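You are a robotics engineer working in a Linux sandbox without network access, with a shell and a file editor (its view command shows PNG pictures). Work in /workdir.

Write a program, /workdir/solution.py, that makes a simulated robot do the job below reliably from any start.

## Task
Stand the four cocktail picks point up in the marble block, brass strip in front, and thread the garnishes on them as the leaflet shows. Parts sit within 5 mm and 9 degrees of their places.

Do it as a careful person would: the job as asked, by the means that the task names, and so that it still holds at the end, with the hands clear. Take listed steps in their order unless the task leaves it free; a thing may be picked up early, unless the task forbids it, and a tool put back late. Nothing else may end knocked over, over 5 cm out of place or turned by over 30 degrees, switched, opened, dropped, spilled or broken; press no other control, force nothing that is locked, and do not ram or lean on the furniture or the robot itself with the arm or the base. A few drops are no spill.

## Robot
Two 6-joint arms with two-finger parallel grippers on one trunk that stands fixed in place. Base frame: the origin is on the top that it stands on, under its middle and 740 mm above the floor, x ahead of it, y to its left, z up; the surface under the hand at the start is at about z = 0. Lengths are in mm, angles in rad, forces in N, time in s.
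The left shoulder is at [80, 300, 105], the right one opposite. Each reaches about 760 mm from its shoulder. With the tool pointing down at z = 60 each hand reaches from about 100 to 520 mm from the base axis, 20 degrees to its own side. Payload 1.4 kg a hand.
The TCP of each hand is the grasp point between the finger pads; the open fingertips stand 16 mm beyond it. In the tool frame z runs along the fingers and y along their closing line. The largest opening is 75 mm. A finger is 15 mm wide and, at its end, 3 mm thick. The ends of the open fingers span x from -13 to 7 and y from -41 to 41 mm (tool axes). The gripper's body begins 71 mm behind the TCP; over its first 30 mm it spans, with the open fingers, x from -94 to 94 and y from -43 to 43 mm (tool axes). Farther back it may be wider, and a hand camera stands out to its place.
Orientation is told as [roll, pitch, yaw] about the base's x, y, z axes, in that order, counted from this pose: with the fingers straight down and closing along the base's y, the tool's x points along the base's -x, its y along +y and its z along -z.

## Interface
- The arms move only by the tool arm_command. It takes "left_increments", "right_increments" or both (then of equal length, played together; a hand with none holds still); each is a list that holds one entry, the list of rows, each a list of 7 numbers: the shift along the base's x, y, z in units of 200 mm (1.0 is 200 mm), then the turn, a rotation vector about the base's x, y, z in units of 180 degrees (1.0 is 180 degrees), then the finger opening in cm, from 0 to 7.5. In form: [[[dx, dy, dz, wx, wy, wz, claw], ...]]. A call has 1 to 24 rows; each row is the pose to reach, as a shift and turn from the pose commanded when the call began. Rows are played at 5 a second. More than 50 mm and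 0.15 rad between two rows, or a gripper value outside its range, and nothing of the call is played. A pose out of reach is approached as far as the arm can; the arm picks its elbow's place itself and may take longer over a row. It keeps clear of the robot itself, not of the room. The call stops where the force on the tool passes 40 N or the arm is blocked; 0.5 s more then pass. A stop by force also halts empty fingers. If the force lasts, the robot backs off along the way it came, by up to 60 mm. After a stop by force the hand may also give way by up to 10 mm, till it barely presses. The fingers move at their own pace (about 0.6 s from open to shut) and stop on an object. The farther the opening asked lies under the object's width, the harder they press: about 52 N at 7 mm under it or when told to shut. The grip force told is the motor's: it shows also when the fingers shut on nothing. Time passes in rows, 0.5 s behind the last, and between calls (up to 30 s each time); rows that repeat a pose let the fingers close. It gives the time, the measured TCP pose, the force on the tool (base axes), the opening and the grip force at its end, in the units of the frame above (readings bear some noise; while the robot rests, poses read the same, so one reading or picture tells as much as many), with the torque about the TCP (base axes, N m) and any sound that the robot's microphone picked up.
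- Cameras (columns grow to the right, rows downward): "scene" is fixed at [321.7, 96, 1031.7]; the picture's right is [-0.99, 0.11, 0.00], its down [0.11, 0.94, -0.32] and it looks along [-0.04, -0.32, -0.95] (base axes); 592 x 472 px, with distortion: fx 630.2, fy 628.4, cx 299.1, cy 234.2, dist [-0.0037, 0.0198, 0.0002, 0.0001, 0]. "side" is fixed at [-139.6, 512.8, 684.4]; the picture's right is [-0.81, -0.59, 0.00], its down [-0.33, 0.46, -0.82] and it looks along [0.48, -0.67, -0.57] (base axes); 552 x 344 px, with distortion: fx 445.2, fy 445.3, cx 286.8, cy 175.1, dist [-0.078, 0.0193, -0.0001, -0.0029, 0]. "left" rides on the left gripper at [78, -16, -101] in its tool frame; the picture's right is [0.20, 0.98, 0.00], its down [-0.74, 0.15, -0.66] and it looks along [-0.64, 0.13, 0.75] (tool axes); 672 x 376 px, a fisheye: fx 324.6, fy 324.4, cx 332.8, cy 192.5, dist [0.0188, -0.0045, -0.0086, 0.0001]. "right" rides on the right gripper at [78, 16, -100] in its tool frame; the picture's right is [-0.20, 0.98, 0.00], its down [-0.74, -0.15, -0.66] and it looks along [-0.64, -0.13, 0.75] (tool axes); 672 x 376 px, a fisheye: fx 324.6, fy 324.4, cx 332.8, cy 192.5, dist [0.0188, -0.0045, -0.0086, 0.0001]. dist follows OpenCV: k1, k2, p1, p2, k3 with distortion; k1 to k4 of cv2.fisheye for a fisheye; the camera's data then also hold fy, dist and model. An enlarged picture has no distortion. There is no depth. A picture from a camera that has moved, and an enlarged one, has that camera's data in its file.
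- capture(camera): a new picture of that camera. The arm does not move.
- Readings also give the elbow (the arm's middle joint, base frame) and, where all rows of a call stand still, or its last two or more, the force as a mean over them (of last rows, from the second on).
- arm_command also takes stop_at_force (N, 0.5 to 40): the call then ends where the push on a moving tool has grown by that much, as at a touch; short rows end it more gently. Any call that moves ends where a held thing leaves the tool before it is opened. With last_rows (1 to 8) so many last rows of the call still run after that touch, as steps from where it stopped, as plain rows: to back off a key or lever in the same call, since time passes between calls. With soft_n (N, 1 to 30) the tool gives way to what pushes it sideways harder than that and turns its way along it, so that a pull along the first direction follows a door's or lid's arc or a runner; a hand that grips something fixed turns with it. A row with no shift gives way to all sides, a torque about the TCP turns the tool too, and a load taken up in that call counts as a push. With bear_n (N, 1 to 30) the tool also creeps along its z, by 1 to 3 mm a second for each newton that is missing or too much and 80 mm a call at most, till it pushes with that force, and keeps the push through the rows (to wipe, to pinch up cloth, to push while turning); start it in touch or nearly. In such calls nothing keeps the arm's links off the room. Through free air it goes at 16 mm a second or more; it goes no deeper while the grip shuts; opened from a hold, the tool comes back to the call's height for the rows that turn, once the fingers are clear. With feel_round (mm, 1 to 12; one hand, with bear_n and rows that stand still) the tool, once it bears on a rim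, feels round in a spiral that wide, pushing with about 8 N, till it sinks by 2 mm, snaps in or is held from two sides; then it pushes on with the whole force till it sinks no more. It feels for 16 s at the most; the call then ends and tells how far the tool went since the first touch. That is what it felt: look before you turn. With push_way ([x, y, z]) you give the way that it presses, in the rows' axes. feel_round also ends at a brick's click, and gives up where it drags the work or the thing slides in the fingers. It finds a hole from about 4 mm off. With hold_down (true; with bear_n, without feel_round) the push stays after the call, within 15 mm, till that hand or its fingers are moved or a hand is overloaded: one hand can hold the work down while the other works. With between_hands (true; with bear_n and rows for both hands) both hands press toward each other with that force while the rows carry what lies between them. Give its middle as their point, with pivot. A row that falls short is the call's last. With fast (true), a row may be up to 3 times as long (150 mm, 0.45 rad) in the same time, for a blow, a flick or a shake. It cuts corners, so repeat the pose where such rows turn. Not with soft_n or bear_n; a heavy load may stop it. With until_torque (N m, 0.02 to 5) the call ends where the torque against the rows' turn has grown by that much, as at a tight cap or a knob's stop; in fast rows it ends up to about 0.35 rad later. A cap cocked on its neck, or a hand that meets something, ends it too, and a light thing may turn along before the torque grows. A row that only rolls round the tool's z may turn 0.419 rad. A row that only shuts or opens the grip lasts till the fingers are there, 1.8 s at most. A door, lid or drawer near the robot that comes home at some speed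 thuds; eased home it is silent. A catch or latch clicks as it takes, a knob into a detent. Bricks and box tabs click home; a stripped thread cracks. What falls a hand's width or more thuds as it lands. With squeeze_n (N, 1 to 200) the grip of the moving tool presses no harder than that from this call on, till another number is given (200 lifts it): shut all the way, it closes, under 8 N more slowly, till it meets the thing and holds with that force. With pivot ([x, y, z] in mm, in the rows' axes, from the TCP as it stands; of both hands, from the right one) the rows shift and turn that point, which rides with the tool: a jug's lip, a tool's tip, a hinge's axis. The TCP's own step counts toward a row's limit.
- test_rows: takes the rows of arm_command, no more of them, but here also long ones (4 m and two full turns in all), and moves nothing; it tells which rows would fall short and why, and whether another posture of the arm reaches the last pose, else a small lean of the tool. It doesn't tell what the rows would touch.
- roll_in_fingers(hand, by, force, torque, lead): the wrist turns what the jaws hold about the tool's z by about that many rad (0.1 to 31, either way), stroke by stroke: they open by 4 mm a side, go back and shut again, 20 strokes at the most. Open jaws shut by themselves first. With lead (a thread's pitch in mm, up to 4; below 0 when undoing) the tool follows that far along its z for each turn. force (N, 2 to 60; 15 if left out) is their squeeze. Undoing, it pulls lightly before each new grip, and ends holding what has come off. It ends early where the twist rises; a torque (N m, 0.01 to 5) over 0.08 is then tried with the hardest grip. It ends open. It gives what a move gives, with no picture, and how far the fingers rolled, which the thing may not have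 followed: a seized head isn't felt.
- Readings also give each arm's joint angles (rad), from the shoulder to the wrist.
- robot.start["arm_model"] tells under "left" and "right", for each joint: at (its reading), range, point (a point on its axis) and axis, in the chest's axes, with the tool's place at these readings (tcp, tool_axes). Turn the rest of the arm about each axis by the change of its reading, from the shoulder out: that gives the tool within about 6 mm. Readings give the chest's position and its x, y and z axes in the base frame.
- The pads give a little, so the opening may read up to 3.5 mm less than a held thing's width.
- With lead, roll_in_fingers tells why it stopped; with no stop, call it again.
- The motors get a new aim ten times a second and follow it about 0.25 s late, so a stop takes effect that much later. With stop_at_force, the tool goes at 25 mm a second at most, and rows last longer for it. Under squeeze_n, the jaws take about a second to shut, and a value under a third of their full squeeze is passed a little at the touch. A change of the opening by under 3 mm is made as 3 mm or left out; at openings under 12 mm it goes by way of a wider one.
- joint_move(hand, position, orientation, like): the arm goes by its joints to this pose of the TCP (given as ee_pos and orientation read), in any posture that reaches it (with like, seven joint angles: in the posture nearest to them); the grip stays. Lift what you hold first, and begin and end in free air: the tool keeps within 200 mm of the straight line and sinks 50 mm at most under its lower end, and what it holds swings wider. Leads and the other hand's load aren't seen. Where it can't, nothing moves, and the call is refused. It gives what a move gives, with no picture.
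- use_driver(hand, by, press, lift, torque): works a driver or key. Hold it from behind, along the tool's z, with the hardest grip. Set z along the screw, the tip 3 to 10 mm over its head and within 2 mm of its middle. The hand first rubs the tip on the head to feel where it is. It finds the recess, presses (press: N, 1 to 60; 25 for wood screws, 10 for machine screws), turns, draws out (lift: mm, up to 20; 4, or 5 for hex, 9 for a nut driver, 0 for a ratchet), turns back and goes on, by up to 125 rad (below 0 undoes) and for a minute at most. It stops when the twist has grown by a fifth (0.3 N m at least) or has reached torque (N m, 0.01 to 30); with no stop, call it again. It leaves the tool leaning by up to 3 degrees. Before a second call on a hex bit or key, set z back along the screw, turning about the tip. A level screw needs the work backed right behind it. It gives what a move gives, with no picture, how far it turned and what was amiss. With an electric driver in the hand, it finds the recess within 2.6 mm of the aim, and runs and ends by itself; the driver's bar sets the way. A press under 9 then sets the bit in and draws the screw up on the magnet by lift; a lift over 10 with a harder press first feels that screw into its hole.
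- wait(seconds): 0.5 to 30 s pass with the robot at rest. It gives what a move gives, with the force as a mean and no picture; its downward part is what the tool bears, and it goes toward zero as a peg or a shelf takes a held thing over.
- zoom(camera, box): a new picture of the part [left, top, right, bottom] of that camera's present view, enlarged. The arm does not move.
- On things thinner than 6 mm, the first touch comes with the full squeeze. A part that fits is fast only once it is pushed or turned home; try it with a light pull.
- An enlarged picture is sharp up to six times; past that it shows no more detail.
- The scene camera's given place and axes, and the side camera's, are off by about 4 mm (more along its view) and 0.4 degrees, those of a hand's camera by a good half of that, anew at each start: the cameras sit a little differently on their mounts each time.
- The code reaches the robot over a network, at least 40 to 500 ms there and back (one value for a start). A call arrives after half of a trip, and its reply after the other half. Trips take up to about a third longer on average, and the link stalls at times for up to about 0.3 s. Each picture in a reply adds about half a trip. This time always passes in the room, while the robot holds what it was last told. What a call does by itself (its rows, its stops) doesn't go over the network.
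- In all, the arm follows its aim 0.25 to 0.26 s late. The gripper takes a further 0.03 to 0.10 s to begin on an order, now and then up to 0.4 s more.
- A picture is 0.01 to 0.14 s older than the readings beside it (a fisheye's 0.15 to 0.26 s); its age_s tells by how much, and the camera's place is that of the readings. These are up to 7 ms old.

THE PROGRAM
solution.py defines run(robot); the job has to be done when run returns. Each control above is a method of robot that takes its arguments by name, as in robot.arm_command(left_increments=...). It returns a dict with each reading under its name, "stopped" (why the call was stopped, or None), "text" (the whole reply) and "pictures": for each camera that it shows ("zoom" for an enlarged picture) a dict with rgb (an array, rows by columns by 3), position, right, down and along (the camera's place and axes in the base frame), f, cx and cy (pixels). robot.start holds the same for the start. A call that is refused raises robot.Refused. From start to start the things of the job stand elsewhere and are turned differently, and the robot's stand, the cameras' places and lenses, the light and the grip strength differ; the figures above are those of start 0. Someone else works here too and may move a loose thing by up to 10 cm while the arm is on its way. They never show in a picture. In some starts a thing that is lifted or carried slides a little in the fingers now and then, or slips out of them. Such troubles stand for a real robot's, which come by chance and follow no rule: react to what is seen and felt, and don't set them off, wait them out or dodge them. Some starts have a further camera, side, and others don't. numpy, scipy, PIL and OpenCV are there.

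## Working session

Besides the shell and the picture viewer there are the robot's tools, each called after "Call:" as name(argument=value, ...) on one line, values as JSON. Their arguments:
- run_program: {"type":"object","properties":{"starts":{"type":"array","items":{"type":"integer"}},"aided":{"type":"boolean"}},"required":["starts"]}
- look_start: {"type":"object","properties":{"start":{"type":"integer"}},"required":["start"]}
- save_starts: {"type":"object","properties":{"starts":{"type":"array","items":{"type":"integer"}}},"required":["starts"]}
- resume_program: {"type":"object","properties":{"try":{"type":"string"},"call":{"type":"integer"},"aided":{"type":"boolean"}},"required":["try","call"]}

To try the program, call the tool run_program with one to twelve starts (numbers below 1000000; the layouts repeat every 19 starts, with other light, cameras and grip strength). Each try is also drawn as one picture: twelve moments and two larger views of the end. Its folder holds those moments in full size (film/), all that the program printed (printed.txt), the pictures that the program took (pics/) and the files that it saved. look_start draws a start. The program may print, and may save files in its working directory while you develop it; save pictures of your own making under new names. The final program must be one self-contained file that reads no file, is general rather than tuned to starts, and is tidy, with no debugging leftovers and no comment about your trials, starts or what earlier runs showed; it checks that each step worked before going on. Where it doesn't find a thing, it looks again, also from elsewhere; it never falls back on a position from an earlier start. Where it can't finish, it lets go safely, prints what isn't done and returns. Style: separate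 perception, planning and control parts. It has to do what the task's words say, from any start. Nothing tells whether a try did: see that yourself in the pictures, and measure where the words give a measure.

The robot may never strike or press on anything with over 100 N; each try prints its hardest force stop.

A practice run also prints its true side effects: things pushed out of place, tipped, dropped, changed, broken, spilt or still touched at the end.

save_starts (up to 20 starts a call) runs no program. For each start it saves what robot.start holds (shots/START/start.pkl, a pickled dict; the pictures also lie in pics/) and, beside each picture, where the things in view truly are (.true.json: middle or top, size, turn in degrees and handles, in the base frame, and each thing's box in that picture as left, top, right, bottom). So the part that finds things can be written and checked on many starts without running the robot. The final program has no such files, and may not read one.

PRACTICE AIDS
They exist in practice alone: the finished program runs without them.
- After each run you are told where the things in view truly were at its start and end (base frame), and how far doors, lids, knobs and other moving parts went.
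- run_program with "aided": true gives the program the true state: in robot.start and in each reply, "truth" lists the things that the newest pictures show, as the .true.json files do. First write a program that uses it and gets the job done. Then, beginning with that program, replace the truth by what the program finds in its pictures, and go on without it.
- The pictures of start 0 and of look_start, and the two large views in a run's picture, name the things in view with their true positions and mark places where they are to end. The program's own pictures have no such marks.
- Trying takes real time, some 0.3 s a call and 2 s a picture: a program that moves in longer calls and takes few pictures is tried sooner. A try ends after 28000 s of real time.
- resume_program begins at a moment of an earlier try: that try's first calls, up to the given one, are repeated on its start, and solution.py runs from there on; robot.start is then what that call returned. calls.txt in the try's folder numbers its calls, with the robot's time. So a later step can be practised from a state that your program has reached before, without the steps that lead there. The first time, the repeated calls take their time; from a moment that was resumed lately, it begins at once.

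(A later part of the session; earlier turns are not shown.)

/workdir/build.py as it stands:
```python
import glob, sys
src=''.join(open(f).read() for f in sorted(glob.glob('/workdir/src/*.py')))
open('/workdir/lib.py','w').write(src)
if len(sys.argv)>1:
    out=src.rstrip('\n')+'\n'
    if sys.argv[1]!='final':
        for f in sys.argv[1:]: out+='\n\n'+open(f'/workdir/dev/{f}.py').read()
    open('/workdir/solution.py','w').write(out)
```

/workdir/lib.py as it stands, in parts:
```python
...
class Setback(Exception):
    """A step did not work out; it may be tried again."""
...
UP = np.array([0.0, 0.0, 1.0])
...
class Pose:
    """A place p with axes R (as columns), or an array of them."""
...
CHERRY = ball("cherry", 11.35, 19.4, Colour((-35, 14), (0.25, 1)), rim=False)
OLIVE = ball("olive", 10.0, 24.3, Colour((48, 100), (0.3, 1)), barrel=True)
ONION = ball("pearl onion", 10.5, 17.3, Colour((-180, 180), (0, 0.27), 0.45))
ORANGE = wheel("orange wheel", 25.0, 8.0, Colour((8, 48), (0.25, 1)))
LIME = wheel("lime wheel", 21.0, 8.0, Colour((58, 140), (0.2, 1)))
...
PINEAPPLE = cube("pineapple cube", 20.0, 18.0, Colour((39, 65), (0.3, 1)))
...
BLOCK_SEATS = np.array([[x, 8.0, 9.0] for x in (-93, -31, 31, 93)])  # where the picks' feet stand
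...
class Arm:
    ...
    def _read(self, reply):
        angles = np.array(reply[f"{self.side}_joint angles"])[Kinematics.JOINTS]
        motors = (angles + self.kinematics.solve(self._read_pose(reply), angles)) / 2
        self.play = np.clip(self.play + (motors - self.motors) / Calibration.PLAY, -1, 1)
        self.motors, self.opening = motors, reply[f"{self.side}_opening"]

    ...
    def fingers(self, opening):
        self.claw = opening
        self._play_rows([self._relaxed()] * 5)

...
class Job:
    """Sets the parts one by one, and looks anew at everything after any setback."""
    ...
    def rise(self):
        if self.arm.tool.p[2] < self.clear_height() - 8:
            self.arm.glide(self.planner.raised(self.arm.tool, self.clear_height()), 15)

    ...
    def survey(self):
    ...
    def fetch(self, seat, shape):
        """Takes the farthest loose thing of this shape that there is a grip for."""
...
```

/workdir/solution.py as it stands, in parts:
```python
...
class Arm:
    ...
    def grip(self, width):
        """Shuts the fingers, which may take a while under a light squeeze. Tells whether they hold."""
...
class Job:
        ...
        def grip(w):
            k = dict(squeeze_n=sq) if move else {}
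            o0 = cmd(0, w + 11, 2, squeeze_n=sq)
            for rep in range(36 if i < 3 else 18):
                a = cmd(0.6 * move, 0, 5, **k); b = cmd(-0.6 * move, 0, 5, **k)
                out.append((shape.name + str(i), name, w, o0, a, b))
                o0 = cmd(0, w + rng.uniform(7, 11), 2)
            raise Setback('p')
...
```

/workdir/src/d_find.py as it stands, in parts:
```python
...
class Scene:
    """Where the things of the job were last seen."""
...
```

Call:
run_program(starts=[1007,1020,1003,606,1008,1023,101], aided=true)

```text
start 1007: the program ran to its end; ended at 1438 s after 696 calls; force stops 0; side effects: gp lime11 broken; picture: runs/021_start1007/film.png
truly, at the start (base frame, mm): marble pick block middle [470.0, -148.0, 17.0], turned -91.0 degrees; steel cocktail pick middle [200.0, -327.0, 64.0], turned -113.0 degrees; red cherry middle [286.0, -181.0, 14.0], turned -88.0 degrees; orange wheel middle [344.0, -227.0, 8.0], turned -88.0 degrees; red cherry middle [282.0, -71.0, 14.0], turned -88.0 degrees; steel cocktail pick middle [241.0, -345.0, 64.0], turned -113.0 degrees; candied ginger middle [279.0, -238.0, 11.0], turned -88.0 degrees; lime wheel middle [226.0, -128.0, 8.0], turned -88.0 degrees; red cherry middle [229.0, -240.0, 14.0], turned -88.0 degrees; steel cocktail pick middle [283.0, -363.0, 64.0], turned -113.0 degrees; green olive middle [222.0, -16.0, 16.0], turned -88.0 degrees; pearl onion middle [289.0, -126.0, 13.0], turned -88.0 degrees; green olive middle [347.0, -154.0, 16.0], turned -88.0 degrees; steel cocktail pick middle [324.0, -380.0, 64.0], turned -113.0 degrees; pineapple cube middle [272.0, -14.0, 13.0], turned -88.0 degrees; orange wheel middle [337.0, -21.0, 8.0], turned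 -88.0 degrees
truly, at the end (base frame, mm): marble pick block middle [470.0, -148.0, 17.0], turned -91.0 degrees; steel cocktail pick middle [200.0, -327.0, 64.0], turned -113.0 degrees; red cherry middle [287.0, -178.0, 14.0], turned -88.0 degrees; orange wheel middle [343.0, -220.0, 8.0], turned -87.0 degrees; red cherry middle [281.0, -67.0, 14.0], turned -86.0 degrees; steel cocktail pick middle [241.0, -345.0, 64.0], turned -113.0 degrees; candied ginger middle [281.0, -236.0, 11.0], turned -88.0 degrees; lime wheel middle [227.0, -124.0, 8.0], turned -86.0 degrees; red cherry middle [231.0, -237.0, 14.0], turned -88.0 degrees; steel cocktail pick middle [283.0, -363.0, 64.0], turned -113.0 degrees; green olive middle [221.0, -13.0, 16.0], turned -90.0 degrees; pearl onion middle [289.0, -122.0, 13.0], turned -86.0 degrees; green olive middle [347.0, -148.0, 16.0], turned -89.0 degrees; steel cocktail pick middle [324.0, -380.0, 64.0], turned -113.0 degrees; pineapple cube middle [273.0, -12.0, 13.0], turned -88.0 degrees; orange wheel middle [339.0, -19.0, 8.0], turned -86.0 degrees
calls 696 real 2532 cpu 46 setbacks []

start 1020: the program ran to its end; ended at 1298 s after 690 calls; force stops 0; side effects: gp orange01 broken; gp cherry02 broken; gp lime11 broken; gp olive22 broken; gp orange31 broken; picture: runs/021_start1020/film.png
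truly, at the start (base frame, mm): marble pick block middle [384.0, -96.0, 17.0], turned -92.0 degrees; steel cocktail pick middle [272.0, -316.0, 64.0], turned -102.0 degrees; red cherry middle [201.0, -127.0, 14.0], turned -95.0 degrees; orange wheel middle [253.0, -179.0, 8.0], turned -95.0 degrees; red cherry middle [210.0, -17.0, 14.0], turned -95.0 degrees; steel cocktail pick middle [316.0, -325.0, 64.0], turned -102.0 degrees; candied ginger middle [188.0, -183.0, 11.0], turned -95.0 degrees; lime wheel middle [148.0, -67.0, 8.0], turned -95.0 degrees; red cherry middle [138.0, -178.0, 14.0], turned -95.0 degrees; steel cocktail pick middle [360.0, -335.0, 64.0], turned -102.0 degrees; green olive middle [158.0, 45.0, 16.0], turned -95.0 degrees; pearl onion middle [211.0, -72.0, 13.0], turned -95.0 degrees; green olive middle [265.0, -107.0, 16.0], turned -95.0 degrees; steel cocktail pick middle [404.0, -344.0, 64.0], turned -102.0 degrees; pineapple cube middle [207.0, 40.0, 13.0], turned -95.0 degrees; orange wheel middle [271.0, 26.0, 8.0], turned -95.0 degrees
truly, at the end (base frame, mm): marble pick block middle [384.0, -96.0, 17.0], turned -92.0 degrees; steel cocktail pick middle [272.0, -316.0, 64.0], turned -102.0 degrees; red cherry middle [200.0, -123.0, 14.0], turned -95.0 degrees; orange wheel middle [255.0, -171.0, 8.0], turned -97.0 degrees; red cherry middle [209.0, -13.0, 14.0], turned -96.0 degrees; steel cocktail pick middle [316.0, -325.0, 64.0], turned -102.0 degrees; candied ginger middle [187.0, -179.0, 11.0], turned -95.0 degrees; lime wheel middle [150.0, -66.0, 8.0], turned -91.0 degrees; red cherry middle [137.0, -174.0, 14.0], turned -95.0 degrees; steel cocktail pick middle [360.0, -335.0, 64.0], turned -102.0 degrees; green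 olive middle [156.0, 49.0, 16.0], turned -95.0 degrees; pearl onion middle [209.0, -68.0, 13.0], turned -95.0 degrees; green olive middle [262.0, -102.0, 16.0], turned -92.0 degrees; steel cocktail pick middle [404.0, -344.0, 64.0], turned -102.0 degrees; pineapple cube middle [208.0, 44.0, 13.0], turned -95.0 degrees; orange wheel middle [274.0, 35.0, 8.0], turned -105.0 degrees
calls 690 real 2244 cpu 42 setbacks []

start 1003: the program ran to its end; ended at 1334 s after 696 calls; force stops 0; side effects: gp orange01 broken; gp lime11 broken; gp olive20 broken; gp olive22 broken; gp orange31 broken; picture: runs/021_start1003/film.png
truly, at the start (base frame, mm): marble pick block middle [468.0, -241.0, 17.0], turned -90.0 degrees; steel cocktail pick middle [339.0, -509.0, 64.0], turned -76.0 degrees; red cherry middle [269.0, -296.0, 14.0], turned -93.0 degrees; orange wheel middle [323.0, -347.0, 8.0], turned -93.0 degrees; red cherry middle [275.0, -186.0, 14.0], turned -93.0 degrees; steel cocktail pick middle [383.0, -498.0, 64.0], turned -76.0 degrees; candied ginger middle [258.0, -353.0, 11.0], turned -93.0 degrees; lime wheel middle [214.0, -238.0, 8.0], turned -93.0 degrees; red cherry middle [208.0, -350.0, 14.0], turned -93.0 degrees; steel cocktail pick middle [426.0, -487.0, 64.0], turned -76.0 degrees; green olive middle [221.0, -126.0, 16.0], turned -93.0 degrees; pearl onion middle [277.0, -242.0, 13.0], turned -93.0 degrees; green olive middle [333.0, -275.0, 16.0], turned -93.0 degrees; steel cocktail pick middle [470.0, -475.0, 64.0], turned -76.0 degrees; pineapple cube middle [271.0, -129.0, 13.0], turned -93.0 degrees; orange wheel middle [335.0, -142.0, 8.0], turned -93.0 degrees
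truly, at the end (base frame, mm): marble pick block middle [468.0, -241.0, 17.0], turned -90.0 degrees; steel cocktail pick middle [339.0, -509.0, 64.0], turned -76.0 degrees; red cherry middle [269.0, -296.0, 14.0], turned -93.0 degrees; orange wheel middle [329.0, -348.0, 8.0], turned -98.0 degrees; red cherry middle [276.0, -186.0, 14.0], turned -94.0 degrees; steel cocktail pick middle [383.0, -498.0, 64.0], turned -76.0 degrees; candied ginger middle [258.0, -353.0, 11.0], turned -93.0 degrees; lime wheel middle [215.0, -238.0, 8.0], turned -91.0 degrees; red cherry middle [208.0, -350.0, 14.0], turned -93.0 degrees; steel cocktail pick middle [426.0, -487.0, 64.0], turned -76.0 degrees; green olive middle [221.0, -124.0, 16.0], turned -92.0 degrees; pearl onion middle [277.0, -239.0, 13.0], turned -94.0 degrees; green olive middle [333.0, -273.0, 16.0], turned -96.0 degrees; steel cocktail pick middle [470.0, -475.0, 64.0], turned -76.0 degrees; pineapple cube middle [271.0, -129.0, 13.0], turned -93.0 degrees; orange wheel middle [337.0, -138.0, 8.0], turned -97.0 degrees
calls 696 real 2200 cpu 46 setbacks []

start 606: the program ran to its end; ended at 1457 s after 693 calls; force stops 0; side effects: gp orange31 broken; picture: runs/021_start606/film.png
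truly, at the start (base frame, mm): marble pick block middle [437.0, -143.0, 17.0], turned -87.0 degrees; steel cocktail pick middle [311.0, -381.0, 64.0], turned -84.0 degrees; red cherry middle [256.0, -181.0, 14.0], turned -95.0 degrees; orange wheel middle [308.0, -234.0, 8.0], turned -95.0 degrees; red cherry middle [266.0, -72.0, 14.0], turned -95.0 degrees; steel cocktail pick middle [356.0, -377.0, 64.0], turned -84.0 degrees; candied ginger middle [242.0, -237.0, 11.0], turned -95.0 degrees; lime wheel middle [203.0, -121.0, 8.0], turned -95.0 degrees; red cherry middle [193.0, -233.0, 14.0], turned -95.0 degrees; steel cocktail pick middle [401.0, -372.0, 64.0], turned -84.0 degrees; green olive middle [214.0, -10.0, 16.0], turned -95.0 degrees; pearl onion middle [266.0, -127.0, 13.0], turned -95.0 degrees; green olive middle [320.0, -162.0, 16.0], turned -95.0 degrees; steel cocktail pick middle [445.0, -367.0, 64.0], turned -84.0 degrees; pineapple cube middle [264.0, -14.0, 13.0], turned -95.0 degrees; orange wheel middle [327.0, -29.0, 8.0], turned -95.0 degrees
truly, at the end (base frame, mm): marble pick block middle [437.0, -143.0, 17.0], turned -87.0 degrees; steel cocktail pick middle [311.0, -381.0, 64.0], turned -84.0 degrees; red cherry middle [256.0, -181.0, 14.0], turned -95.0 degrees; orange wheel middle [309.0, -234.0, 8.0], turned -94.0 degrees; red cherry middle [267.0, -72.0, 14.0], turned -95.0 degrees; steel cocktail pick middle [356.0, -377.0, 64.0], turned -84.0 degrees; candied ginger middle [243.0, -237.0, 11.0], turned -95.0 degrees; lime wheel middle [210.0, -117.0, 8.0], turned -84.0 degrees; red cherry middle [193.0, -232.0, 14.0], turned -95.0 degrees; steel cocktail pick middle [401.0, -372.0, 64.0], turned -84.0 degrees; green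 olive middle [214.0, -9.0, 16.0], turned -97.0 degrees; pearl onion middle [268.0, -127.0, 13.0], turned -94.0 degrees; green olive middle [321.0, -161.0, 16.0], turned -96.0 degrees; steel cocktail pick middle [445.0, -367.0, 64.0], turned -84.0 degrees; pineapple cube middle [264.0, -14.0, 13.0], turned -95.0 degrees; orange wheel middle [327.0, -27.0, 8.0], turned -97.0 degrees
calls 693 real 2619 cpu 42 setbacks []

start 1008: the program ran to its end; ended at 1242 s after 701 calls; force stops 0; side effects: gp lime11 broken; picture: runs/021_start1008/film.png
truly, at the start (base frame, mm): marble pick block middle [403.0, -61.0, 17.0], turned -83.0 degrees; steel cocktail pick middle [243.0, -268.0, 64.0], turned -101.0 degrees; red cherry middle [213.0, -118.0, 14.0], turned -86.0 degrees; orange wheel middle [273.0, -162.0, 8.0], turned -86.0 degrees; red cherry middle [205.0, -9.0, 14.0], turned -86.0 degrees; steel cocktail pick middle [287.0, -276.0, 64.0], turned -101.0 degrees; candied ginger middle [209.0, -176.0, 11.0], turned -86.0 degrees; lime wheel middle [151.0, -68.0, 8.0], turned -86.0 degrees; red cherry middle [159.0, -179.0, 14.0], turned -86.0 degrees; steel cocktail pick middle [331.0, -285.0, 64.0], turned -101.0 degrees; green olive middle [143.0, 44.0, 16.0], turned -86.0 degrees; pearl onion middle [214.0, -63.0, 13.0], turned -86.0 degrees; green olive middle [273.0, -89.0, 16.0], turned -86.0 degrees; steel cocktail pick middle [375.0, -293.0, 64.0], turned -101.0 degrees; pineapple cube middle [193.0, 48.0, 13.0], turned -86.0 degrees; orange wheel middle [258.0, 43.0, 8.0], turned -86.0 degrees
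truly, at the end (base frame, mm): marble pick block middle [403.0, -61.0, 17.0], turned -83.0 degrees; steel cocktail pick middle [243.0, -268.0, 64.0], turned -101.0 degrees; red cherry middle [212.0, -113.0, 14.0], turned -86.0 degrees; orange wheel middle [273.0, -158.0, 8.0], turned -89.0 degrees; red cherry middle [202.0, -2.0, 14.0], turned -86.0 degrees; steel cocktail pick middle [287.0, -276.0, 64.0], turned -101.0 degrees; candied ginger middle [208.0, -170.0, 11.0], turned -86.0 degrees; lime wheel middle [152.0, -64.0, 8.0], turned -92.0 degrees; red cherry middle [158.0, -174.0, 14.0], turned -86.0 degrees; steel cocktail pick middle [331.0, -285.0, 64.0], turned -101.0 degrees; green olive middle [143.0, 50.0, 16.0], turned -86.0 degrees; pearl onion middle [212.0, -58.0, 13.0], turned -85.0 degrees; green olive middle [272.0, -81.0, 16.0], turned -86.0 degrees; steel cocktail pick middle [375.0, -293.0, 64.0], turned -101.0 degrees; pineapple cube middle [191.0, 53.0, 13.0], turned -86.0 degrees; orange wheel middle [263.0, 48.0, 8.0], turned -91.0 degrees
calls 701 real 2431 cpu 46 setbacks []

start 1023: the program ran to its end; ended at 1334 s after 692 calls; force stops 0; side effects: gp orange31 broken; picture: runs/021_start1023/film.png
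truly, at the start (base frame, mm): marble pick block middle [460.0, -154.0, 17.0], turned -86.0 degrees; steel cocktail pick middle [253.0, -338.0, 64.0], turned -93.0 degrees; red cherry middle [242.0, -185.0, 14.0], turned -91.0 degrees; orange wheel middle [298.0, -233.0, 8.0], turned -91.0 degrees; red cherry middle [244.0, -75.0, 14.0], turned -91.0 degrees; steel cocktail pick middle [298.0, -340.0, 64.0], turned -93.0 degrees; candied ginger middle [233.0, -242.0, 11.0], turned -91.0 degrees; lime wheel middle [185.0, -129.0, 8.0], turned -91.0 degrees; red cherry middle [183.0, -241.0, 14.0], turned -91.0 degrees; steel cocktail pick middle [343.0, -342.0, 64.0], turned -93.0 degrees; green olive middle [186.0, -17.0, 16.0], turned -91.0 degrees; pearl onion middle [248.0, -130.0, 13.0], turned -91.0 degrees; green olive middle [304.0, -160.0, 16.0], turned -91.0 degrees; steel cocktail pick middle [388.0, -344.0, 64.0], turned -93.0 degrees; pineapple cube middle [236.0, -18.0, 13.0], turned -91.0 degrees; orange wheel middle [301.0, -27.0, 8.0], turned -91.0 degrees
truly, at the end (base frame, mm): marble pick block middle [460.0, -154.0, 17.0], turned -86.0 degrees; steel cocktail pick middle [253.0, -338.0, 64.0], turned -93.0 degrees; red cherry middle [244.0, -185.0, 14.0], turned -90.0 degrees; orange wheel middle [297.0, -229.0, 8.0], turned -88.0 degrees; red cherry middle [245.0, -73.0, 14.0], turned -90.0 degrees; steel cocktail pick middle [298.0, -340.0, 64.0], turned -93.0 degrees; candied ginger middle [235.0, -242.0, 11.0], turned -90.0 degrees; lime wheel middle [187.0, -129.0, 8.0], turned -91.0 degrees; red cherry middle [185.0, -242.0, 14.0], turned -90.0 degrees; steel cocktail pick middle [343.0, -342.0, 64.0], turned -93.0 degrees; green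 olive middle [187.0, -17.0, 16.0], turned -91.0 degrees; pearl onion middle [248.0, -129.0, 13.0], turned -89.0 degrees; green olive middle [305.0, -158.0, 16.0], turned -90.0 degrees; steel cocktail pick middle [388.0, -344.0, 64.0], turned -93.0 degrees; pineapple cube middle [237.0, -18.0, 13.0], turned -90.0 degrees; orange wheel middle [302.0, -29.0, 8.0], turned -91.0 degrees
calls 692 real 2369 cpu 45 setbacks []

start 101: the program ran to its end; ended at 1236 s after 698 calls; force stops 0; side effects: gp cherry02 broken; gp lime11 broken; gp olive22 broken; picture: runs/021_start101/film.png
truly, at the start (base frame, mm): marble pick block middle [406.0, -72.0, 17.0], turned -97.0 degrees; steel cocktail pick middle [238.0, -346.0, 64.0], turned -87.0 degrees; red cherry middle [231.0, -126.0, 14.0], turned -93.0 degrees; orange wheel middle [285.0, -177.0, 8.0], turned -93.0 degrees; red cherry middle [238.0, -16.0, 14.0], turned -93.0 degrees; steel cocktail pick middle [283.0, -344.0, 64.0], turned -87.0 degrees; candied ginger middle [220.0, -182.0, 11.0], turned -93.0 degrees; lime wheel middle [177.0, -67.0, 8.0], turned -93.0 degrees; red cherry middle [170.0, -179.0, 14.0], turned -93.0 degrees; steel cocktail pick middle [328.0, -341.0, 64.0], turned -87.0 degrees; green olive middle [183.0, 45.0, 16.0], turned -93.0 degrees; pearl onion middle [240.0, -71.0, 13.0], turned -93.0 degrees; green olive middle [295.0, -104.0, 16.0], turned -93.0 degrees; steel cocktail pick middle [373.0, -339.0, 64.0], turned -87.0 degrees; pineapple cube middle [233.0, 42.0, 13.0], turned -93.0 degrees; orange wheel middle [298.0, 29.0, 8.0], turned -93.0 degrees
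truly, at the end (base frame, mm): marble pick block middle [406.0, -72.0, 17.0], turned -97.0 degrees; steel cocktail pick middle [238.0, -346.0, 64.0], turned -87.0 degrees; red cherry middle [231.0, -124.0, 14.0], turned -93.0 degrees; orange wheel middle [285.0, -176.0, 8.0], turned -93.0 degrees; red cherry middle [236.0, -13.0, 14.0], turned -94.0 degrees; steel cocktail pick middle [283.0, -344.0, 64.0], turned -87.0 degrees; candied ginger middle [220.0, -181.0, 11.0], turned -93.0 degrees; lime wheel middle [177.0, -66.0, 8.0], turned -91.0 degrees; red cherry middle [170.0, -178.0, 14.0], turned -93.0 degrees; steel cocktail pick middle [328.0, -341.0, 64.0], turned -87.0 degrees; green olive middle [183.0, 48.0, 16.0], turned -94.0 degrees; pearl onion middle [241.0, -70.0, 13.0], turned -93.0 degrees; green olive middle [293.0, -102.0, 16.0], turned -90.0 degrees; steel cocktail pick middle [373.0, -339.0, 64.0], turned -87.0 degrees; pineapple cube middle [233.0, 43.0, 13.0], turned -93.0 degrees; orange wheel middle [297.0, 29.0, 8.0], turned -93.0 degrees
calls 698 real 2105 cpu 45 setbacks []
```

```bash
cd /workdir && cat > t41.py <<'EOF'
import pickle,glob,collections,sys
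import numpy as np
D=collections.defaultdict(list)
for f in sorted(glob.glob(f'/workdir/runs/{sys.argv[1]}*/grip.pkl')):
    for o in pickle.load(open(f,'rb')): D[o[1],o[0][:3]+o[0][-1],f.split('start')[1].split('/')[0]].append(o[2:])
if __name__=='__main__':
  for k in sorted(D):
    R=D[k]; w=R[0][0]
    if k[1][:3]=='pea': continue
    sq=np.array([w-min(r[2][0],r[3][0]) for r in R])
    print(*k,''.join('-' if s<0 else format(min(int(s),15),'x') for s in sq),'F',max(max(r[2][1],r[3][1]) for r in R),'re',sum(abs(r[2][0]-r[3][0])>.7 for r in R))
EOF
python3 t41.py 021
```

```text
s1move che3 1007 121212131313133331 F 5.9 re 0
s1move che3 1020 122022111021111122 F 5.6 re 0
s1move che3 1023 111102211002202012 F 5.8 re 0
s1move lim1 1003 1101200120111122220221576686998a8998 F 6.4 re 0
s1move oli5 1008 100011110111010101 F 6.0 re 0
s1move oli5 101 332223223342233433 F 6.9 re 0
s1move oli5 606 112112222322333233 F 5.5 re 0
s1move oli6 1003 213323444344444343 F 6.2 re 0
s1move ora0 1008 222432332332333212234232334452445464 F 17.5 re 2
s1move ora0 101 132132222213132423112221121212212755 F 18.2 re 0
s1move ora0 606 112212121012153353334774645546445558 F 15.1 re 1
s1pure che3 1003 212212211111121111 F 6.5 re 0
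s1pure oli5 1007 111111221223233322 F 5.6 re 0
s1pure oli5 1020 322134433434333433 F 6.7 re 0
s1pure oli5 1023 221121122222211222 F 5.7 re 0
s1pure ora0 1007 111011121021222212112321112111111022 F 5.3 re 0
s1pure ora0 1020 1112112112222122176668897788a78aabae F 10.1 re 1
s1pure ora0 1023 211375445555446444554364655554465545 F 13.2 re 0
s1pure ora2 1008 121122121211212121211211422644444344 F 6.1 re 0
s1pure ora2 101 321211341212311131222321223413211213 F 5.9 re 0
s1pure ora2 606 111211321211111112114333332323235433 F 5.2 re 1
s2move che4 1007 101111011211021211 F 6.4 re 0
s2move che4 1020 212011011334444444 F 7.1 re 0
s2move che4 1023 121201122121121111 F 6.4 re 0
s2move lim1 1008 322232543345445434654364444444666644 F 19.7 re 1
s2move lim1 101 4344bcabbaaababbbbaaccccbbbcbbcbcbbb F 19.5 re 1
s2move lim1 606 331223123535334344655554755556677677 F 6.6 re 0
s2move oli6 1008 112222122222112221 F 6.7 re 0
s2move oli6 101 121212221123333445 F 6.9 re 0
s2move oli6 606 233333333333333333 F 6.5 re 0
s2move ora2 1003 4378868677ba8dddcbedbdbdccccdddcceed F 13.5 re 1
s2pure che3 1008 122111222222211222 F 6.7 re 0
s2pure che3 101 221111111011111444 F 6.8 re 0
s2pure che3 606 111233333333333333 F 6.3 re 0
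s2pure che4 1003 132223223333333333 F 6.8 re 0
s2pure lim1 1007 42232655566556578867778899a899898999 F 17.6 re 0
s2pure lim1 1020 98888abaa99accaabccbbacabcdccccbbddd F 15.4 re 0
s2pure lim1 1023 121333344333333333323343434434333445 F 6.1 re 0
s2pure oli6 1007 223222223333233334 F 6.0 re 0
s2pure oli6 1020 444434445545455454 F 6.4 re 0
s2pure oli6 1023 333233323333223333 F 6.4 re 0
s3pure che4 1008 111212223221222223 F 7.2 re 0
s3pure che4 101 144434434445544454 F 7.2 re 0
s3pure che4 606 102111112111122111 F 6.6 re 0
s3pure oli5 1003 134434344443444445 F 8.0 re 0
s3pure ora0 1003 487777767679898aabbbcabcbbbcbbbbbbbb F 8.0 re 0
s3pure ora2 1007 433342233323422354343344443335535745 F 13.8 re 1
s3pure ora2 1020 47665656566bddcccdedddfeeedeffefeeee F 16.5 re 1
s3pure ora2 1023 234574545645665467555454556545565465 F 16.3 re 0
```

```bash
cd /workdir && cat > t42.py <<'EOF'
from t41 import *
for k in sorted(D):
    if (k[0][:2]=='s1' and k[1][:3] in('ora','lim') and k[2] in('1020','1003','1007','101')) or k[1:]in(('pea7','1020'),('pea7','1008')):
        R=D[k]; w=R[0][0]
        print(*k,' '.join(f'{r[1][0]-w:.1f}>{w-r[2][0]:.1f}/{r[2][1]}'+(f'>{w-r[3][0]:.1f}/{r[3][1]}' if abs(r[2][0]-r[3][0])>.4 else '') for r in R[:25 if w>30 else 12]), 't',np.round(np.percentile([r[2][2]-r[1][2] for r in R],[0,50,100]),1),np.round(np.percentile([r[3][2]-r[2][2] for r in R],[0,50,100]),1))
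EOF
python3 t42.py 021; python3 - <<'EOF'
import pickle
L=pickle.load(open('/workdir/runs/021_start1020/log.pkl','rb'))['log']
t=[r['text'] for n,k,r in L if n=='arm_command']
print(t[26][:900])
EOF
grep -h TEXT runs/02*/notes.txt | cut -d' ' -f2- | cut -c1-200 | sort | uniq -c | sort -rn | head
```

```text
s1move lim1 1003 11.3>1.2/1.5 8.7>1.2/1.1 9.0>0.9/0.8 8.2>1.7/2.0 7.4>2.0/2.9 9.0>0.9/0.8 9.2>0.7/0.3 8.2>1.4/2.3 10.5>2.0/2.7 11.0>0.9/0.4 8.2>1.4/1.7 8.4>1.2/1.4 8.7>1.2/0.5 7.9>1.7/1.8 10.3>2.2/2.8 10.0>2.5/4.4 9.5>2.5/4.0 9.5>2.2/3.0 9.0>0.9/0.7 10.0>2.5/3.5 7.7>2.0/2.7 7.1>1.7/2.4 9.5>5.9/5.2 8.2>7.2/5.4 8.7>6.6/2.9 t [2.1 2.5 3.3] [1.6 1.7 1.8]
s1move ora0 101 10.8>1.9/1.0 9.0>3.2/3.9 9.8>2.7/2.7 10.1>1.6/1.3 9.3>3.2/2.7 6.7>2.7/2.8 10.3>2.4/1.7 8.5>2.9/3.0 10.1>2.4/2.3 8.5>2.9/2.6 8.0>1.9/1.4 11.1>3.2/3.1 9.8>1.9/1.8 11.1>3.2/4.2 10.6>2.2/1.2 10.8>4.0/5.3 9.8>2.7/2.0 8.2>3.2/3.3 7.7>1.9/1.6 6.9>1.9/1.1 9.3>2.4/2.2 9.5>2.2/1.7 9.8>2.7/2.4 10.3>1.6/1.0 8.5>1.4/0.9 t [2.  2.4 2.7] [1.6 1.6 1.7]
s1pure ora0 1007 11.4>1.4/1.2 10.6>1.1/1.3 9.8>1.6/1.9 8.2>0.6/0.3 7.2>1.4/1.4 7.7>1.1/0.9 9.8>1.6/2.1 9.3>2.2/3.1 7.7>1.1/1.0 8.0>0.9/1.0 9.0>2.4/2.1 9.8>1.9/2.4 9.3>2.2/2.9 8.8>2.4/3.9 9.3>2.2/2.7 9.0>2.4/3.3 10.6>1.1/1.1 8.8>2.4/3.1 10.3>1.4/1.2 10.6>1.1/0.9 8.8>2.4/3.2 8.5>3.2/5.0 8.8>2.4/3.6 7.5>1.4/1.8 10.6>1.1/1.1 t [2.2 2.6 3.2] [1.8 1.9 2. ]
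s1pure ora0 1020 10.7>1.9/2.3 8.1>1.5/1.1 8.5>1.5/1.8 7.4>2.3/2.3 7.7>1.9/1.4 8.1>1.5/0.9 7.4>2.3/2.3 8.8>1.2/0.9 7.7>1.9/1.6 7.4>2.3/3.0 10.7>1.9/2.2 7.0>2.6/3.1 10.3>2.3/1.7 7.7>1.2/1.0 9.9>2.6/3.0 10.3>2.3/2.7 9.9>1.9/2.0 8.1>7.1/10.1>7.8/6.0 11.4>6.3/2.0 9.6>6.3/1.1 9.9>6.0/1.3 9.9>8.9/6.3 9.9>8.2/3.6 7.0>9.3/4.5 7.7>7.1/0.9 t [2.2 2.6 3.4] [1.6 1.7 2.2]
s1pure ora2 101 11.6>2.9/3.0 6.9>2.7/2.2 8.2>1.6/0.9 7.5>2.4/1.3 7.7>1.9/0.9 10.1>1.9/1.3 8.2>3.2/3.3 7.7>4.2/5.9 10.8>1.9/1.5 6.9>2.7/1.9 8.5>1.4/0.4 9.5>2.9/3.5 8.0>3.2/3.4 7.7>1.9/2.1 6.9>1.9/1.0 10.1>1.6/0.7 9.3>3.2/3.2 8.0>1.9/1.3 7.2>2.7/2.8 9.3>2.4/1.7 9.8>2.7/2.3 8.0>3.2/2.9 8.8>2.7/2.5 8.2>1.6/1.2 7.5>2.4/1.9 t [2.  2.2 2.6] [1.5 1.6 1.7]
s1pure pea7 1008 9.4>0.4/2.1 9.4>0.4/1.0 7.7>0.7/5.1 9.4>0.4/1.7 9.4>0.4/0.9 9.8>0.7/5.3 9.4>0.4/1.4 9.8>0.4/0.9 8.7>0.4/3.2 9.4>0.4/1.4 10.8>0.7/5.7 9.4>0.7/4.9 t [2.2 2.3 3. ] [1.6 1.6 2.6]
s3pure pea7 1020 10.1>0.6/6.9 8.2>0.6/5.8 8.2>0.6/6.5 10.4>0.6/6.9 10.1>0.6/6.8 7.1>0.6/6.7 8.2>0.6/6.0 8.2>0.6/6.3 8.2>0.3/1.8 10.4>0.6/6.5 7.1>0.6/6.9 10.1>0.6/6.9 t [2.1 2.3 2.5] [1.6 1.6 1.7]
clock: 102.6
left_ee_pos: [398.1, 296.1, 122.6]
left_orientation: [-0.005, 0.01, 0.005]
left_force: [0.2, -0.1, 0.2]
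left_mean force: [-0.29, 0.25, -0.32]
left_moment: [0.0, 0.0, 0.01]
left_opening: 75.1
left_grasp_force: 0.1
left_joint angles: [0.009, 0.443, 0.0, 1.292, 1.417, 1.566, 0.012]
left_elbow: [193.0, 299.1, 343.0]
right_ee_pos: [266.1, 22.8, 23.5]
right_orientation: [0.027, -0.513, 0.496]
right_force: [-0.2, -1.3, -0.8]
right_mean force: [-0.17, -1.31, 0.0]
right_moment: [-0.02, 0.01, 0.01]
right_opening: 48.1
right_grasp_force: 1.5
right_joint angles: [1.052, 0.236, 0.0, 2.007, 0.44, 1.808, 0.494]
right_elbow: [100.0, -228.9, 362.0]
right joints allow a turn about the tool's z of: [1.571, -2.618]
chest position: [0.0, 0.1, 105.0]
chest axes: [[1.0, 0.0, 0.0], [0.0, 1.0, 0.0], [0.0, 0.0, 1.0]]
```

```bash
cd /workdir && python3 - <<'EOF'
import pickle,numpy as np
for s in (1020,1008):
  L=pickle.load(open(f'/workdir/runs/021_start{s}/log.pkl','rb'))['log']
  t=[(r['right_ee_pos'],r['right_force']) for n,k,r in L if n=='arm_command']
  print([t[i] for i in (25,27,40,80,125)])
EOF
cat > dev/probe.py <<'EOF'
def run(robot):
    job = Job(robot); job.post_lookout = lambda: None
    job.survey()
    arm = job.arm; out = []
    S = [('P200', 0.8, 2.4, 200), ('P6', 0.8, 2.4, 6), ('S0.8', 0.8, 99, 1), ('P200b', 1.4, 1.8, 200)]
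    k0 = int(robot.start['pictures']['scene']['rgb'].sum())
    def cmd(claws, **k):
        r = robot.arm_command(right_increments=[[[0, 0, 0, 0, 0, 0, max(c, 0) / 10] for c in claws]], **k); arm._read(r)
        return r['right_opening'], r['right_grasp_force'], r['clock']
    for i, shape in enumerate((ORANGE, LIME, ORANGE, CHERRY, OLIVE, ONION, PINEAPPLE)):
        name, pre, under, sq = S[(k0 + i) % 4]
        if i > 2: pre, under = pre + 0.5, under - 0.5
        def grip(w):
            arm.squeeze = 200; arm.fingers(w + 6)
            for rep in range(50 if i < 3 else 15):
                o0 = cmd([w + 6, w + pre], squeeze_n=200)
                a = cmd([w - under] * 2, squeeze_n=sq)
                out.append((shape.name + str(i), name, w, o0, a, a))
            cmd([w + 8])
            raise Setback('p')
        arm.grip = grip
        try: job.fetch(1, shape)
        except Setback: NOTE.pop()
    pickle.dump(out, open('grip.pkl', 'wb'))
    job.rise()
Scene.goal = lambda self, seat: self.block.pose @ Pose(BLOCK_SEATS[seat] + 44 * UP)
EOF
python3 build.py probe log
```

```text
[([265.9, 22.9, 23.5], [-0.3, -2.0, -0.7]), ([266.2, 22.9, 23.5], [0.0, -0.8, -0.3]), ([266.0, 23.8, 24.1], [-0.2, 0.0, 0.3]), ([265.8, 24.7, 24.3], [0.0, 0.5, -0.4]), ([266.5, 25.9, 25.2], [0.8, -0.5, -0.5])]
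[([253.3, 41.5, 26.5], [-0.3, 0.4, 0.3]), ([253.8, 40.7, 26.0], [-0.2, 0.8, 0.9]), ([253.7, 40.5, 26.5], [0.6, 2.0, 0.8]), ([255.1, 39.1, 26.5], [-0.1, 0.2, 2.2]), ([253.8, 39.4, 26.1], [0.7, 1.0, 1.4])]
```

Call:
run_program(starts=[1007,1020,1003,606,101], aided=true)

```text
start 1007: the program ran to its end; ended at 845 s after 521 calls; force stops 0; side effects: gp cherry32 broken; picture: runs/022_start1007/film.png
truly, at the start (base frame, mm): marble pick block middle [470.0, -148.0, 17.0], turned -91.0 degrees; steel cocktail pick middle [200.0, -327.0, 64.0], turned -113.0 degrees; red cherry middle [286.0, -181.0, 14.0], turned -88.0 degrees; orange wheel middle [344.0, -227.0, 8.0], turned -88.0 degrees; red cherry middle [282.0, -71.0, 14.0], turned -88.0 degrees; steel cocktail pick middle [241.0, -345.0, 64.0], turned -113.0 degrees; candied ginger middle [279.0, -238.0, 11.0], turned -88.0 degrees; lime wheel middle [226.0, -128.0, 8.0], turned -88.0 degrees; red cherry middle [229.0, -240.0, 14.0], turned -88.0 degrees; steel cocktail pick middle [283.0, -363.0, 64.0], turned -113.0 degrees; green olive middle [222.0, -16.0, 16.0], turned -88.0 degrees; pearl onion middle [289.0, -126.0, 13.0], turned -88.0 degrees; green olive middle [347.0, -154.0, 16.0], turned -88.0 degrees; steel cocktail pick middle [324.0, -380.0, 64.0], turned -113.0 degrees; pineapple cube middle [272.0, -14.0, 13.0], turned -88.0 degrees; orange wheel middle [337.0, -21.0, 8.0], turned -88.0 degrees
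truly, at the end (base frame, mm): marble pick block middle [470.0, -148.0, 17.0], turned -91.0 degrees; steel cocktail pick middle [200.0, -327.0, 64.0], turned -113.0 degrees; red cherry middle [286.0, -181.0, 14.0], turned -88.0 degrees; orange wheel middle [346.0, -225.0, 8.0], turned -83.0 degrees; red cherry middle [282.0, -71.0, 14.0], turned -88.0 degrees; steel cocktail pick middle [241.0, -345.0, 64.0], turned -113.0 degrees; candied ginger middle [279.0, -238.0, 11.0], turned -88.0 degrees; lime wheel middle [230.0, -124.0, 8.0], turned -97.0 degrees; red cherry middle [230.0, -240.0, 14.0], turned -88.0 degrees; steel cocktail pick middle [283.0, -363.0, 64.0], turned -113.0 degrees; green olive middle [221.0, -15.0, 16.0], turned -90.0 degrees; pearl onion middle [289.0, -125.0, 13.0], turned -89.0 degrees; green olive middle [347.0, -154.0, 16.0], turned -88.0 degrees; steel cocktail pick middle [324.0, -380.0, 64.0], turned -113.0 degrees; pineapple cube middle [271.0, -13.0, 13.0], turned -89.0 degrees; orange wheel middle [337.0, -21.0, 8.0], turned -89.0 degrees
calls 521 real 1011 cpu 42 setbacks ['49 STOPPED stopped in row 2 (right hand): the held thing lef', '51 STOPPED stopped in row 2 (right hand): the held thing lef', '55 STOPPED stopped in row 2 (right hand): the held thing lef', '57 STOPPED stopped in row 2 (right hand): the held thing lef', '59 STOPPED stopped in row 2 (right hand): the held thing lef', '61 STOPPED stopped in row 2 (right hand): the held thing lef', '63 STOPPED stopped in row 2 (right hand): the held thing lef', '65 STOPPED stopped in row 2 (right hand): the held thing lef']

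start 1020: the program ran to its end; ended at 723 s after 524 calls; force stops 0; side effects: gp lime11 broken; gp orange31 broken; picture: runs/022_start1020/film.png
truly, at the start (base frame, mm): marble pick block middle [384.0, -96.0, 17.0], turned -92.0 degrees; steel cocktail pick middle [272.0, -316.0, 64.0], turned -102.0 degrees; red cherry middle [201.0, -127.0, 14.0], turned -95.0 degrees; orange wheel middle [253.0, -179.0, 8.0], turned -95.0 degrees; red cherry middle [210.0, -17.0, 14.0], turned -95.0 degrees; steel cocktail pick middle [316.0, -325.0, 64.0], turned -102.0 degrees; candied ginger middle [188.0, -183.0, 11.0], turned -95.0 degrees; lime wheel middle [148.0, -67.0, 8.0], turned -95.0 degrees; red cherry middle [138.0, -178.0, 14.0], turned -95.0 degrees; steel cocktail pick middle [360.0, -335.0, 64.0], turned -102.0 degrees; green olive middle [158.0, 45.0, 16.0], turned -95.0 degrees; pearl onion middle [211.0, -72.0, 13.0], turned -95.0 degrees; green olive middle [265.0, -107.0, 16.0], turned -95.0 degrees; steel cocktail pick middle [404.0, -344.0, 64.0], turned -102.0 degrees; pineapple cube middle [207.0, 40.0, 13.0], turned -95.0 degrees; orange wheel middle [271.0, 26.0, 8.0], turned -95.0 degrees
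truly, at the end (base frame, mm): marble pick block middle [384.0, -96.0, 17.0], turned -92.0 degrees; steel cocktail pick middle [272.0, -316.0, 64.0], turned -102.0 degrees; red cherry middle [201.0, -127.0, 14.0], turned -95.0 degrees; orange wheel middle [254.0, -179.0, 8.0], turned -97.0 degrees; red cherry middle [210.0, -17.0, 14.0], turned -95.0 degrees; steel cocktail pick middle [316.0, -325.0, 64.0], turned -102.0 degrees; candied ginger middle [188.0, -183.0, 11.0], turned -95.0 degrees; lime wheel middle [147.0, -66.0, 8.0], turned -94.0 degrees; red cherry middle [138.0, -178.0, 14.0], turned -95.0 degrees; steel cocktail pick middle [360.0, -335.0, 64.0], turned -102.0 degrees; green olive middle [157.0, 45.0, 16.0], turned -94.0 degrees; pearl onion middle [210.0, -72.0, 13.0], turned -95.0 degrees; green olive middle [265.0, -107.0, 16.0], turned -95.0 degrees; steel cocktail pick middle [404.0, -344.0, 64.0], turned -102.0 degrees; pineapple cube middle [208.0, 42.0, 13.0], turned -96.0 degrees; orange wheel middle [271.0, 27.0, 8.0], turned -95.0 degrees
calls 524 real 860 cpu 43 setbacks ['46 STOPPED stopped in row 2 (right hand): the held thing lef', '48 STOPPED stopped in row 2 (right hand): the held thing lef', '52 STOPPED stopped in row 2 (right hand): the held thing lef', '56 STOPPED stopped in row 2 (right hand): the held thing lef', '60 STOPPED stopped in row 2 (right hand): the held thing lef', '374 STOPPED stopped in row 2 (right hand): the held thing le', '376 STOPPED stopped in row 2 (right hand): the held thing le', '378 STOPPED stopped in row 2 (right hand): the held thing le']

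start 1003: the program ran to its end; ended at 934 s after 562 calls; force stops 0; side effects: none; picture: runs/022_start1003/film.png
truly, at the start (base frame, mm): marble pick block middle [468.0, -241.0, 17.0], turned -90.0 degrees; steel cocktail pick middle [339.0, -509.0, 64.0], turned -76.0 degrees; red cherry middle [269.0, -296.0, 14.0], turned -93.0 degrees; orange wheel middle [323.0, -347.0, 8.0], turned -93.0 degrees; red cherry middle [275.0, -186.0, 14.0], turned -93.0 degrees; steel cocktail pick middle [383.0, -498.0, 64.0], turned -76.0 degrees; candied ginger middle [258.0, -353.0, 11.0], turned -93.0 degrees; lime wheel middle [214.0, -238.0, 8.0], turned -93.0 degrees; red cherry middle [208.0, -350.0, 14.0], turned -93.0 degrees; steel cocktail pick middle [426.0, -487.0, 64.0], turned -76.0 degrees; green olive middle [221.0, -126.0, 16.0], turned -93.0 degrees; pearl onion middle [277.0, -242.0, 13.0], turned -93.0 degrees; green olive middle [333.0, -275.0, 16.0], turned -93.0 degrees; steel cocktail pick middle [470.0, -475.0, 64.0], turned -76.0 degrees; pineapple cube middle [271.0, -129.0, 13.0], turned -93.0 degrees; orange wheel middle [335.0, -142.0, 8.0], turned -93.0 degrees
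truly, at the end (base frame, mm): marble pick block middle [468.0, -241.0, 17.0], turned -90.0 degrees; steel cocktail pick middle [339.0, -509.0, 64.0], turned -76.0 degrees; red cherry middle [279.0, -294.0, 14.0], turned -90.0 degrees; orange wheel middle [345.0, -350.0, 8.0], turned -75.0 degrees; red cherry middle [281.0, -184.0, 14.0], turned -90.0 degrees; steel cocktail pick middle [383.0, -498.0, 64.0], turned -76.0 degrees; candied ginger middle [269.0, -351.0, 11.0], turned -90.0 degrees; lime wheel middle [229.0, -239.0, 8.0], turned -79.0 degrees; red cherry middle [220.0, -351.0, 14.0], turned -91.0 degrees; steel cocktail pick middle [426.0, -487.0, 64.0], turned -76.0 degrees; green olive middle [223.0, -127.0, 16.0], turned -90.0 degrees; pearl onion middle [285.0, -236.0, 13.0], turned -94.0 degrees; green olive middle [341.0, -268.0, 16.0], turned -90.0 degrees; steel cocktail pick middle [470.0, -475.0, 64.0], turned -76.0 degrees; pineapple cube middle [273.0, -127.0, 13.0], turned -91.0 degrees; orange wheel middle [338.0, -136.0, 8.0], turned -90.0 degrees
calls 562 real 1064 cpu 43 setbacks ['46 STOPPED stopped in row 2 (right hand): the held thing lef', '48 STOPPED stopped in row 2 (right hand): the held thing lef', '50 STOPPED stopped in row 2 (right hand): the held thing lef', '56 STOPPED stopped in row 2 (right hand): the held thing lef', '58 STOPPED stopped in row 2 (right hand): the held thing lef', '64 STOPPED stopped in row 2 (right hand): the held thing lef', '66 STOPPED stopped in row 2 (right hand): the held thing lef', '70 STOPPED stopped in row 2 (right hand): the held thing lef']

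start 606: the program ran to its end; ended at 876 s after 529 calls; force stops 0; side effects: gp lime11 broken; picture: runs/022_start606/film.png
truly, at the start (base frame, mm): marble pick block middle [437.0, -143.0, 17.0], turned -87.0 degrees; steel cocktail pick middle [311.0, -381.0, 64.0], turned -84.0 degrees; red cherry middle [256.0, -181.0, 14.0], turned -95.0 degrees; orange wheel middle [308.0, -234.0, 8.0], turned -95.0 degrees; red cherry middle [266.0, -72.0, 14.0], turned -95.0 degrees; steel cocktail pick middle [356.0, -377.0, 64.0], turned -84.0 degrees; candied ginger middle [242.0, -237.0, 11.0], turned -95.0 degrees; lime wheel middle [203.0, -121.0, 8.0], turned -95.0 degrees; red cherry middle [193.0, -233.0, 14.0], turned -95.0 degrees; steel cocktail pick middle [401.0, -372.0, 64.0], turned -84.0 degrees; green olive middle [214.0, -10.0, 16.0], turned -95.0 degrees; pearl onion middle [266.0, -127.0, 13.0], turned -95.0 degrees; green olive middle [320.0, -162.0, 16.0], turned -95.0 degrees; steel cocktail pick middle [445.0, -367.0, 64.0], turned -84.0 degrees; pineapple cube middle [264.0, -14.0, 13.0], turned -95.0 degrees; orange wheel middle [327.0, -29.0, 8.0], turned -95.0 degrees
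truly, at the end (base frame, mm): marble pick block middle [437.0, -143.0, 17.0], turned -87.0 degrees; steel cocktail pick middle [311.0, -381.0, 64.0], turned -84.0 degrees; red cherry middle [256.0, -181.0, 14.0], turned -95.0 degrees; orange wheel middle [308.0, -233.0, 8.0], turned -95.0 degrees; red cherry middle [266.0, -71.0, 14.0], turned -95.0 degrees; steel cocktail pick middle [356.0, -377.0, 64.0], turned -84.0 degrees; candied ginger middle [243.0, -237.0, 11.0], turned -95.0 degrees; lime wheel middle [203.0, -120.0, 8.0], turned -95.0 degrees; red cherry middle [193.0, -232.0, 14.0], turned -95.0 degrees; steel cocktail pick middle [401.0, -372.0, 64.0], turned -84.0 degrees; green olive middle [214.0, -8.0, 16.0], turned -97.0 degrees; pearl onion middle [265.0, -126.0, 13.0], turned -94.0 degrees; green olive middle [320.0, -162.0, 16.0], turned -95.0 degrees; steel cocktail pick middle [445.0, -367.0, 64.0], turned -84.0 degrees; pineapple cube middle [264.0, -12.0, 13.0], turned -96.0 degrees; orange wheel middle [327.0, -29.0, 8.0], turned -98.0 degrees
calls 529 real 1083 cpu 39 setbacks ['157 STOPPED stopped in row 2 (right hand): the held thing le', '159 STOPPED stopped in row 2 (right hand): the held thing le', '161 STOPPED stopped in row 2 (right hand): the held thing le', '163 STOPPED stopped in row 2 (right hand): the held thing le', '269 STOPPED stopped in row 2 (right hand): the held thing le', '271 STOPPED stopped in row 2 (right hand): the held thing le', '273 STOPPED stopped in row 2 (right hand): the held thing le', '275 STOPPED stopped in row 2 (right hand): the held thing le']

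start 101: the program ran to its end; ended at 684 s after 532 calls; force stops 0; side effects: gp orange01 broken; gp lime11 broken; gp olive20 broken; gp orange31 broken; picture: runs/022_start101/film.png
truly, at the start (base frame, mm): marble pick block middle [406.0, -72.0, 17.0], turned -97.0 degrees; steel cocktail pick middle [238.0, -346.0, 64.0], turned -87.0 degrees; red cherry middle [231.0, -126.0, 14.0], turned -93.0 degrees; orange wheel middle [285.0, -177.0, 8.0], turned -93.0 degrees; red cherry middle [238.0, -16.0, 14.0], turned -93.0 degrees; steel cocktail pick middle [283.0, -344.0, 64.0], turned -87.0 degrees; candied ginger middle [220.0, -182.0, 11.0], turned -93.0 degrees; lime wheel middle [177.0, -67.0, 8.0], turned -93.0 degrees; red cherry middle [170.0, -179.0, 14.0], turned -93.0 degrees; steel cocktail pick middle [328.0, -341.0, 64.0], turned -87.0 degrees; green olive middle [183.0, 45.0, 16.0], turned -93.0 degrees; pearl onion middle [240.0, -71.0, 13.0], turned -93.0 degrees; green olive middle [295.0, -104.0, 16.0], turned -93.0 degrees; steel cocktail pick middle [373.0, -339.0, 64.0], turned -87.0 degrees; pineapple cube middle [233.0, 42.0, 13.0], turned -93.0 degrees; orange wheel middle [298.0, 29.0, 8.0], turned -93.0 degrees
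truly, at the end (base frame, mm): marble pick block middle [406.0, -72.0, 17.0], turned -97.0 degrees; steel cocktail pick middle [238.0, -346.0, 64.0], turned -87.0 degrees; red cherry middle [231.0, -126.0, 14.0], turned -93.0 degrees; orange wheel middle [287.0, -174.0, 8.0], turned -98.0 degrees; red cherry middle [238.0, -16.0, 14.0], turned -93.0 degrees; steel cocktail pick middle [283.0, -344.0, 64.0], turned -87.0 degrees; candied ginger middle [220.0, -182.0, 11.0], turned -93.0 degrees; lime wheel middle [177.0, -67.0, 8.0], turned -93.0 degrees; red cherry middle [170.0, -179.0, 14.0], turned -93.0 degrees; steel cocktail pick middle [328.0, -341.0, 64.0], turned -87.0 degrees; green olive middle [183.0, 45.0, 16.0], turned -94.0 degrees; pearl onion middle [239.0, -71.0, 13.0], turned -93.0 degrees; green olive middle [295.0, -104.0, 16.0], turned -93.0 degrees; steel cocktail pick middle [373.0, -339.0, 64.0], turned -87.0 degrees; pineapple cube middle [233.0, 41.0, 13.0], turned -94.0 degrees; orange wheel middle [297.0, 30.0, 8.0], turned -93.0 degrees
calls 532 real 698 cpu 42 setbacks ['46 STOPPED stopped in row 2 (right hand): the held thing lef', '50 STOPPED stopped in row 2 (right hand): the held thing lef', '52 STOPPED stopped in row 2 (right hand): the held thing lef', '60 STOPPED stopped in row 2 (right hand): the held thing lef', '159 STOPPED stopped in row 2 (right hand): the held thing le', '161 STOPPED stopped in row 2 (right hand): the held thing le', '163 STOPPED stopped in row 2 (right hand): the held thing le', '165 STOPPED stopped in row 2 (right hand): the held thing le']
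```

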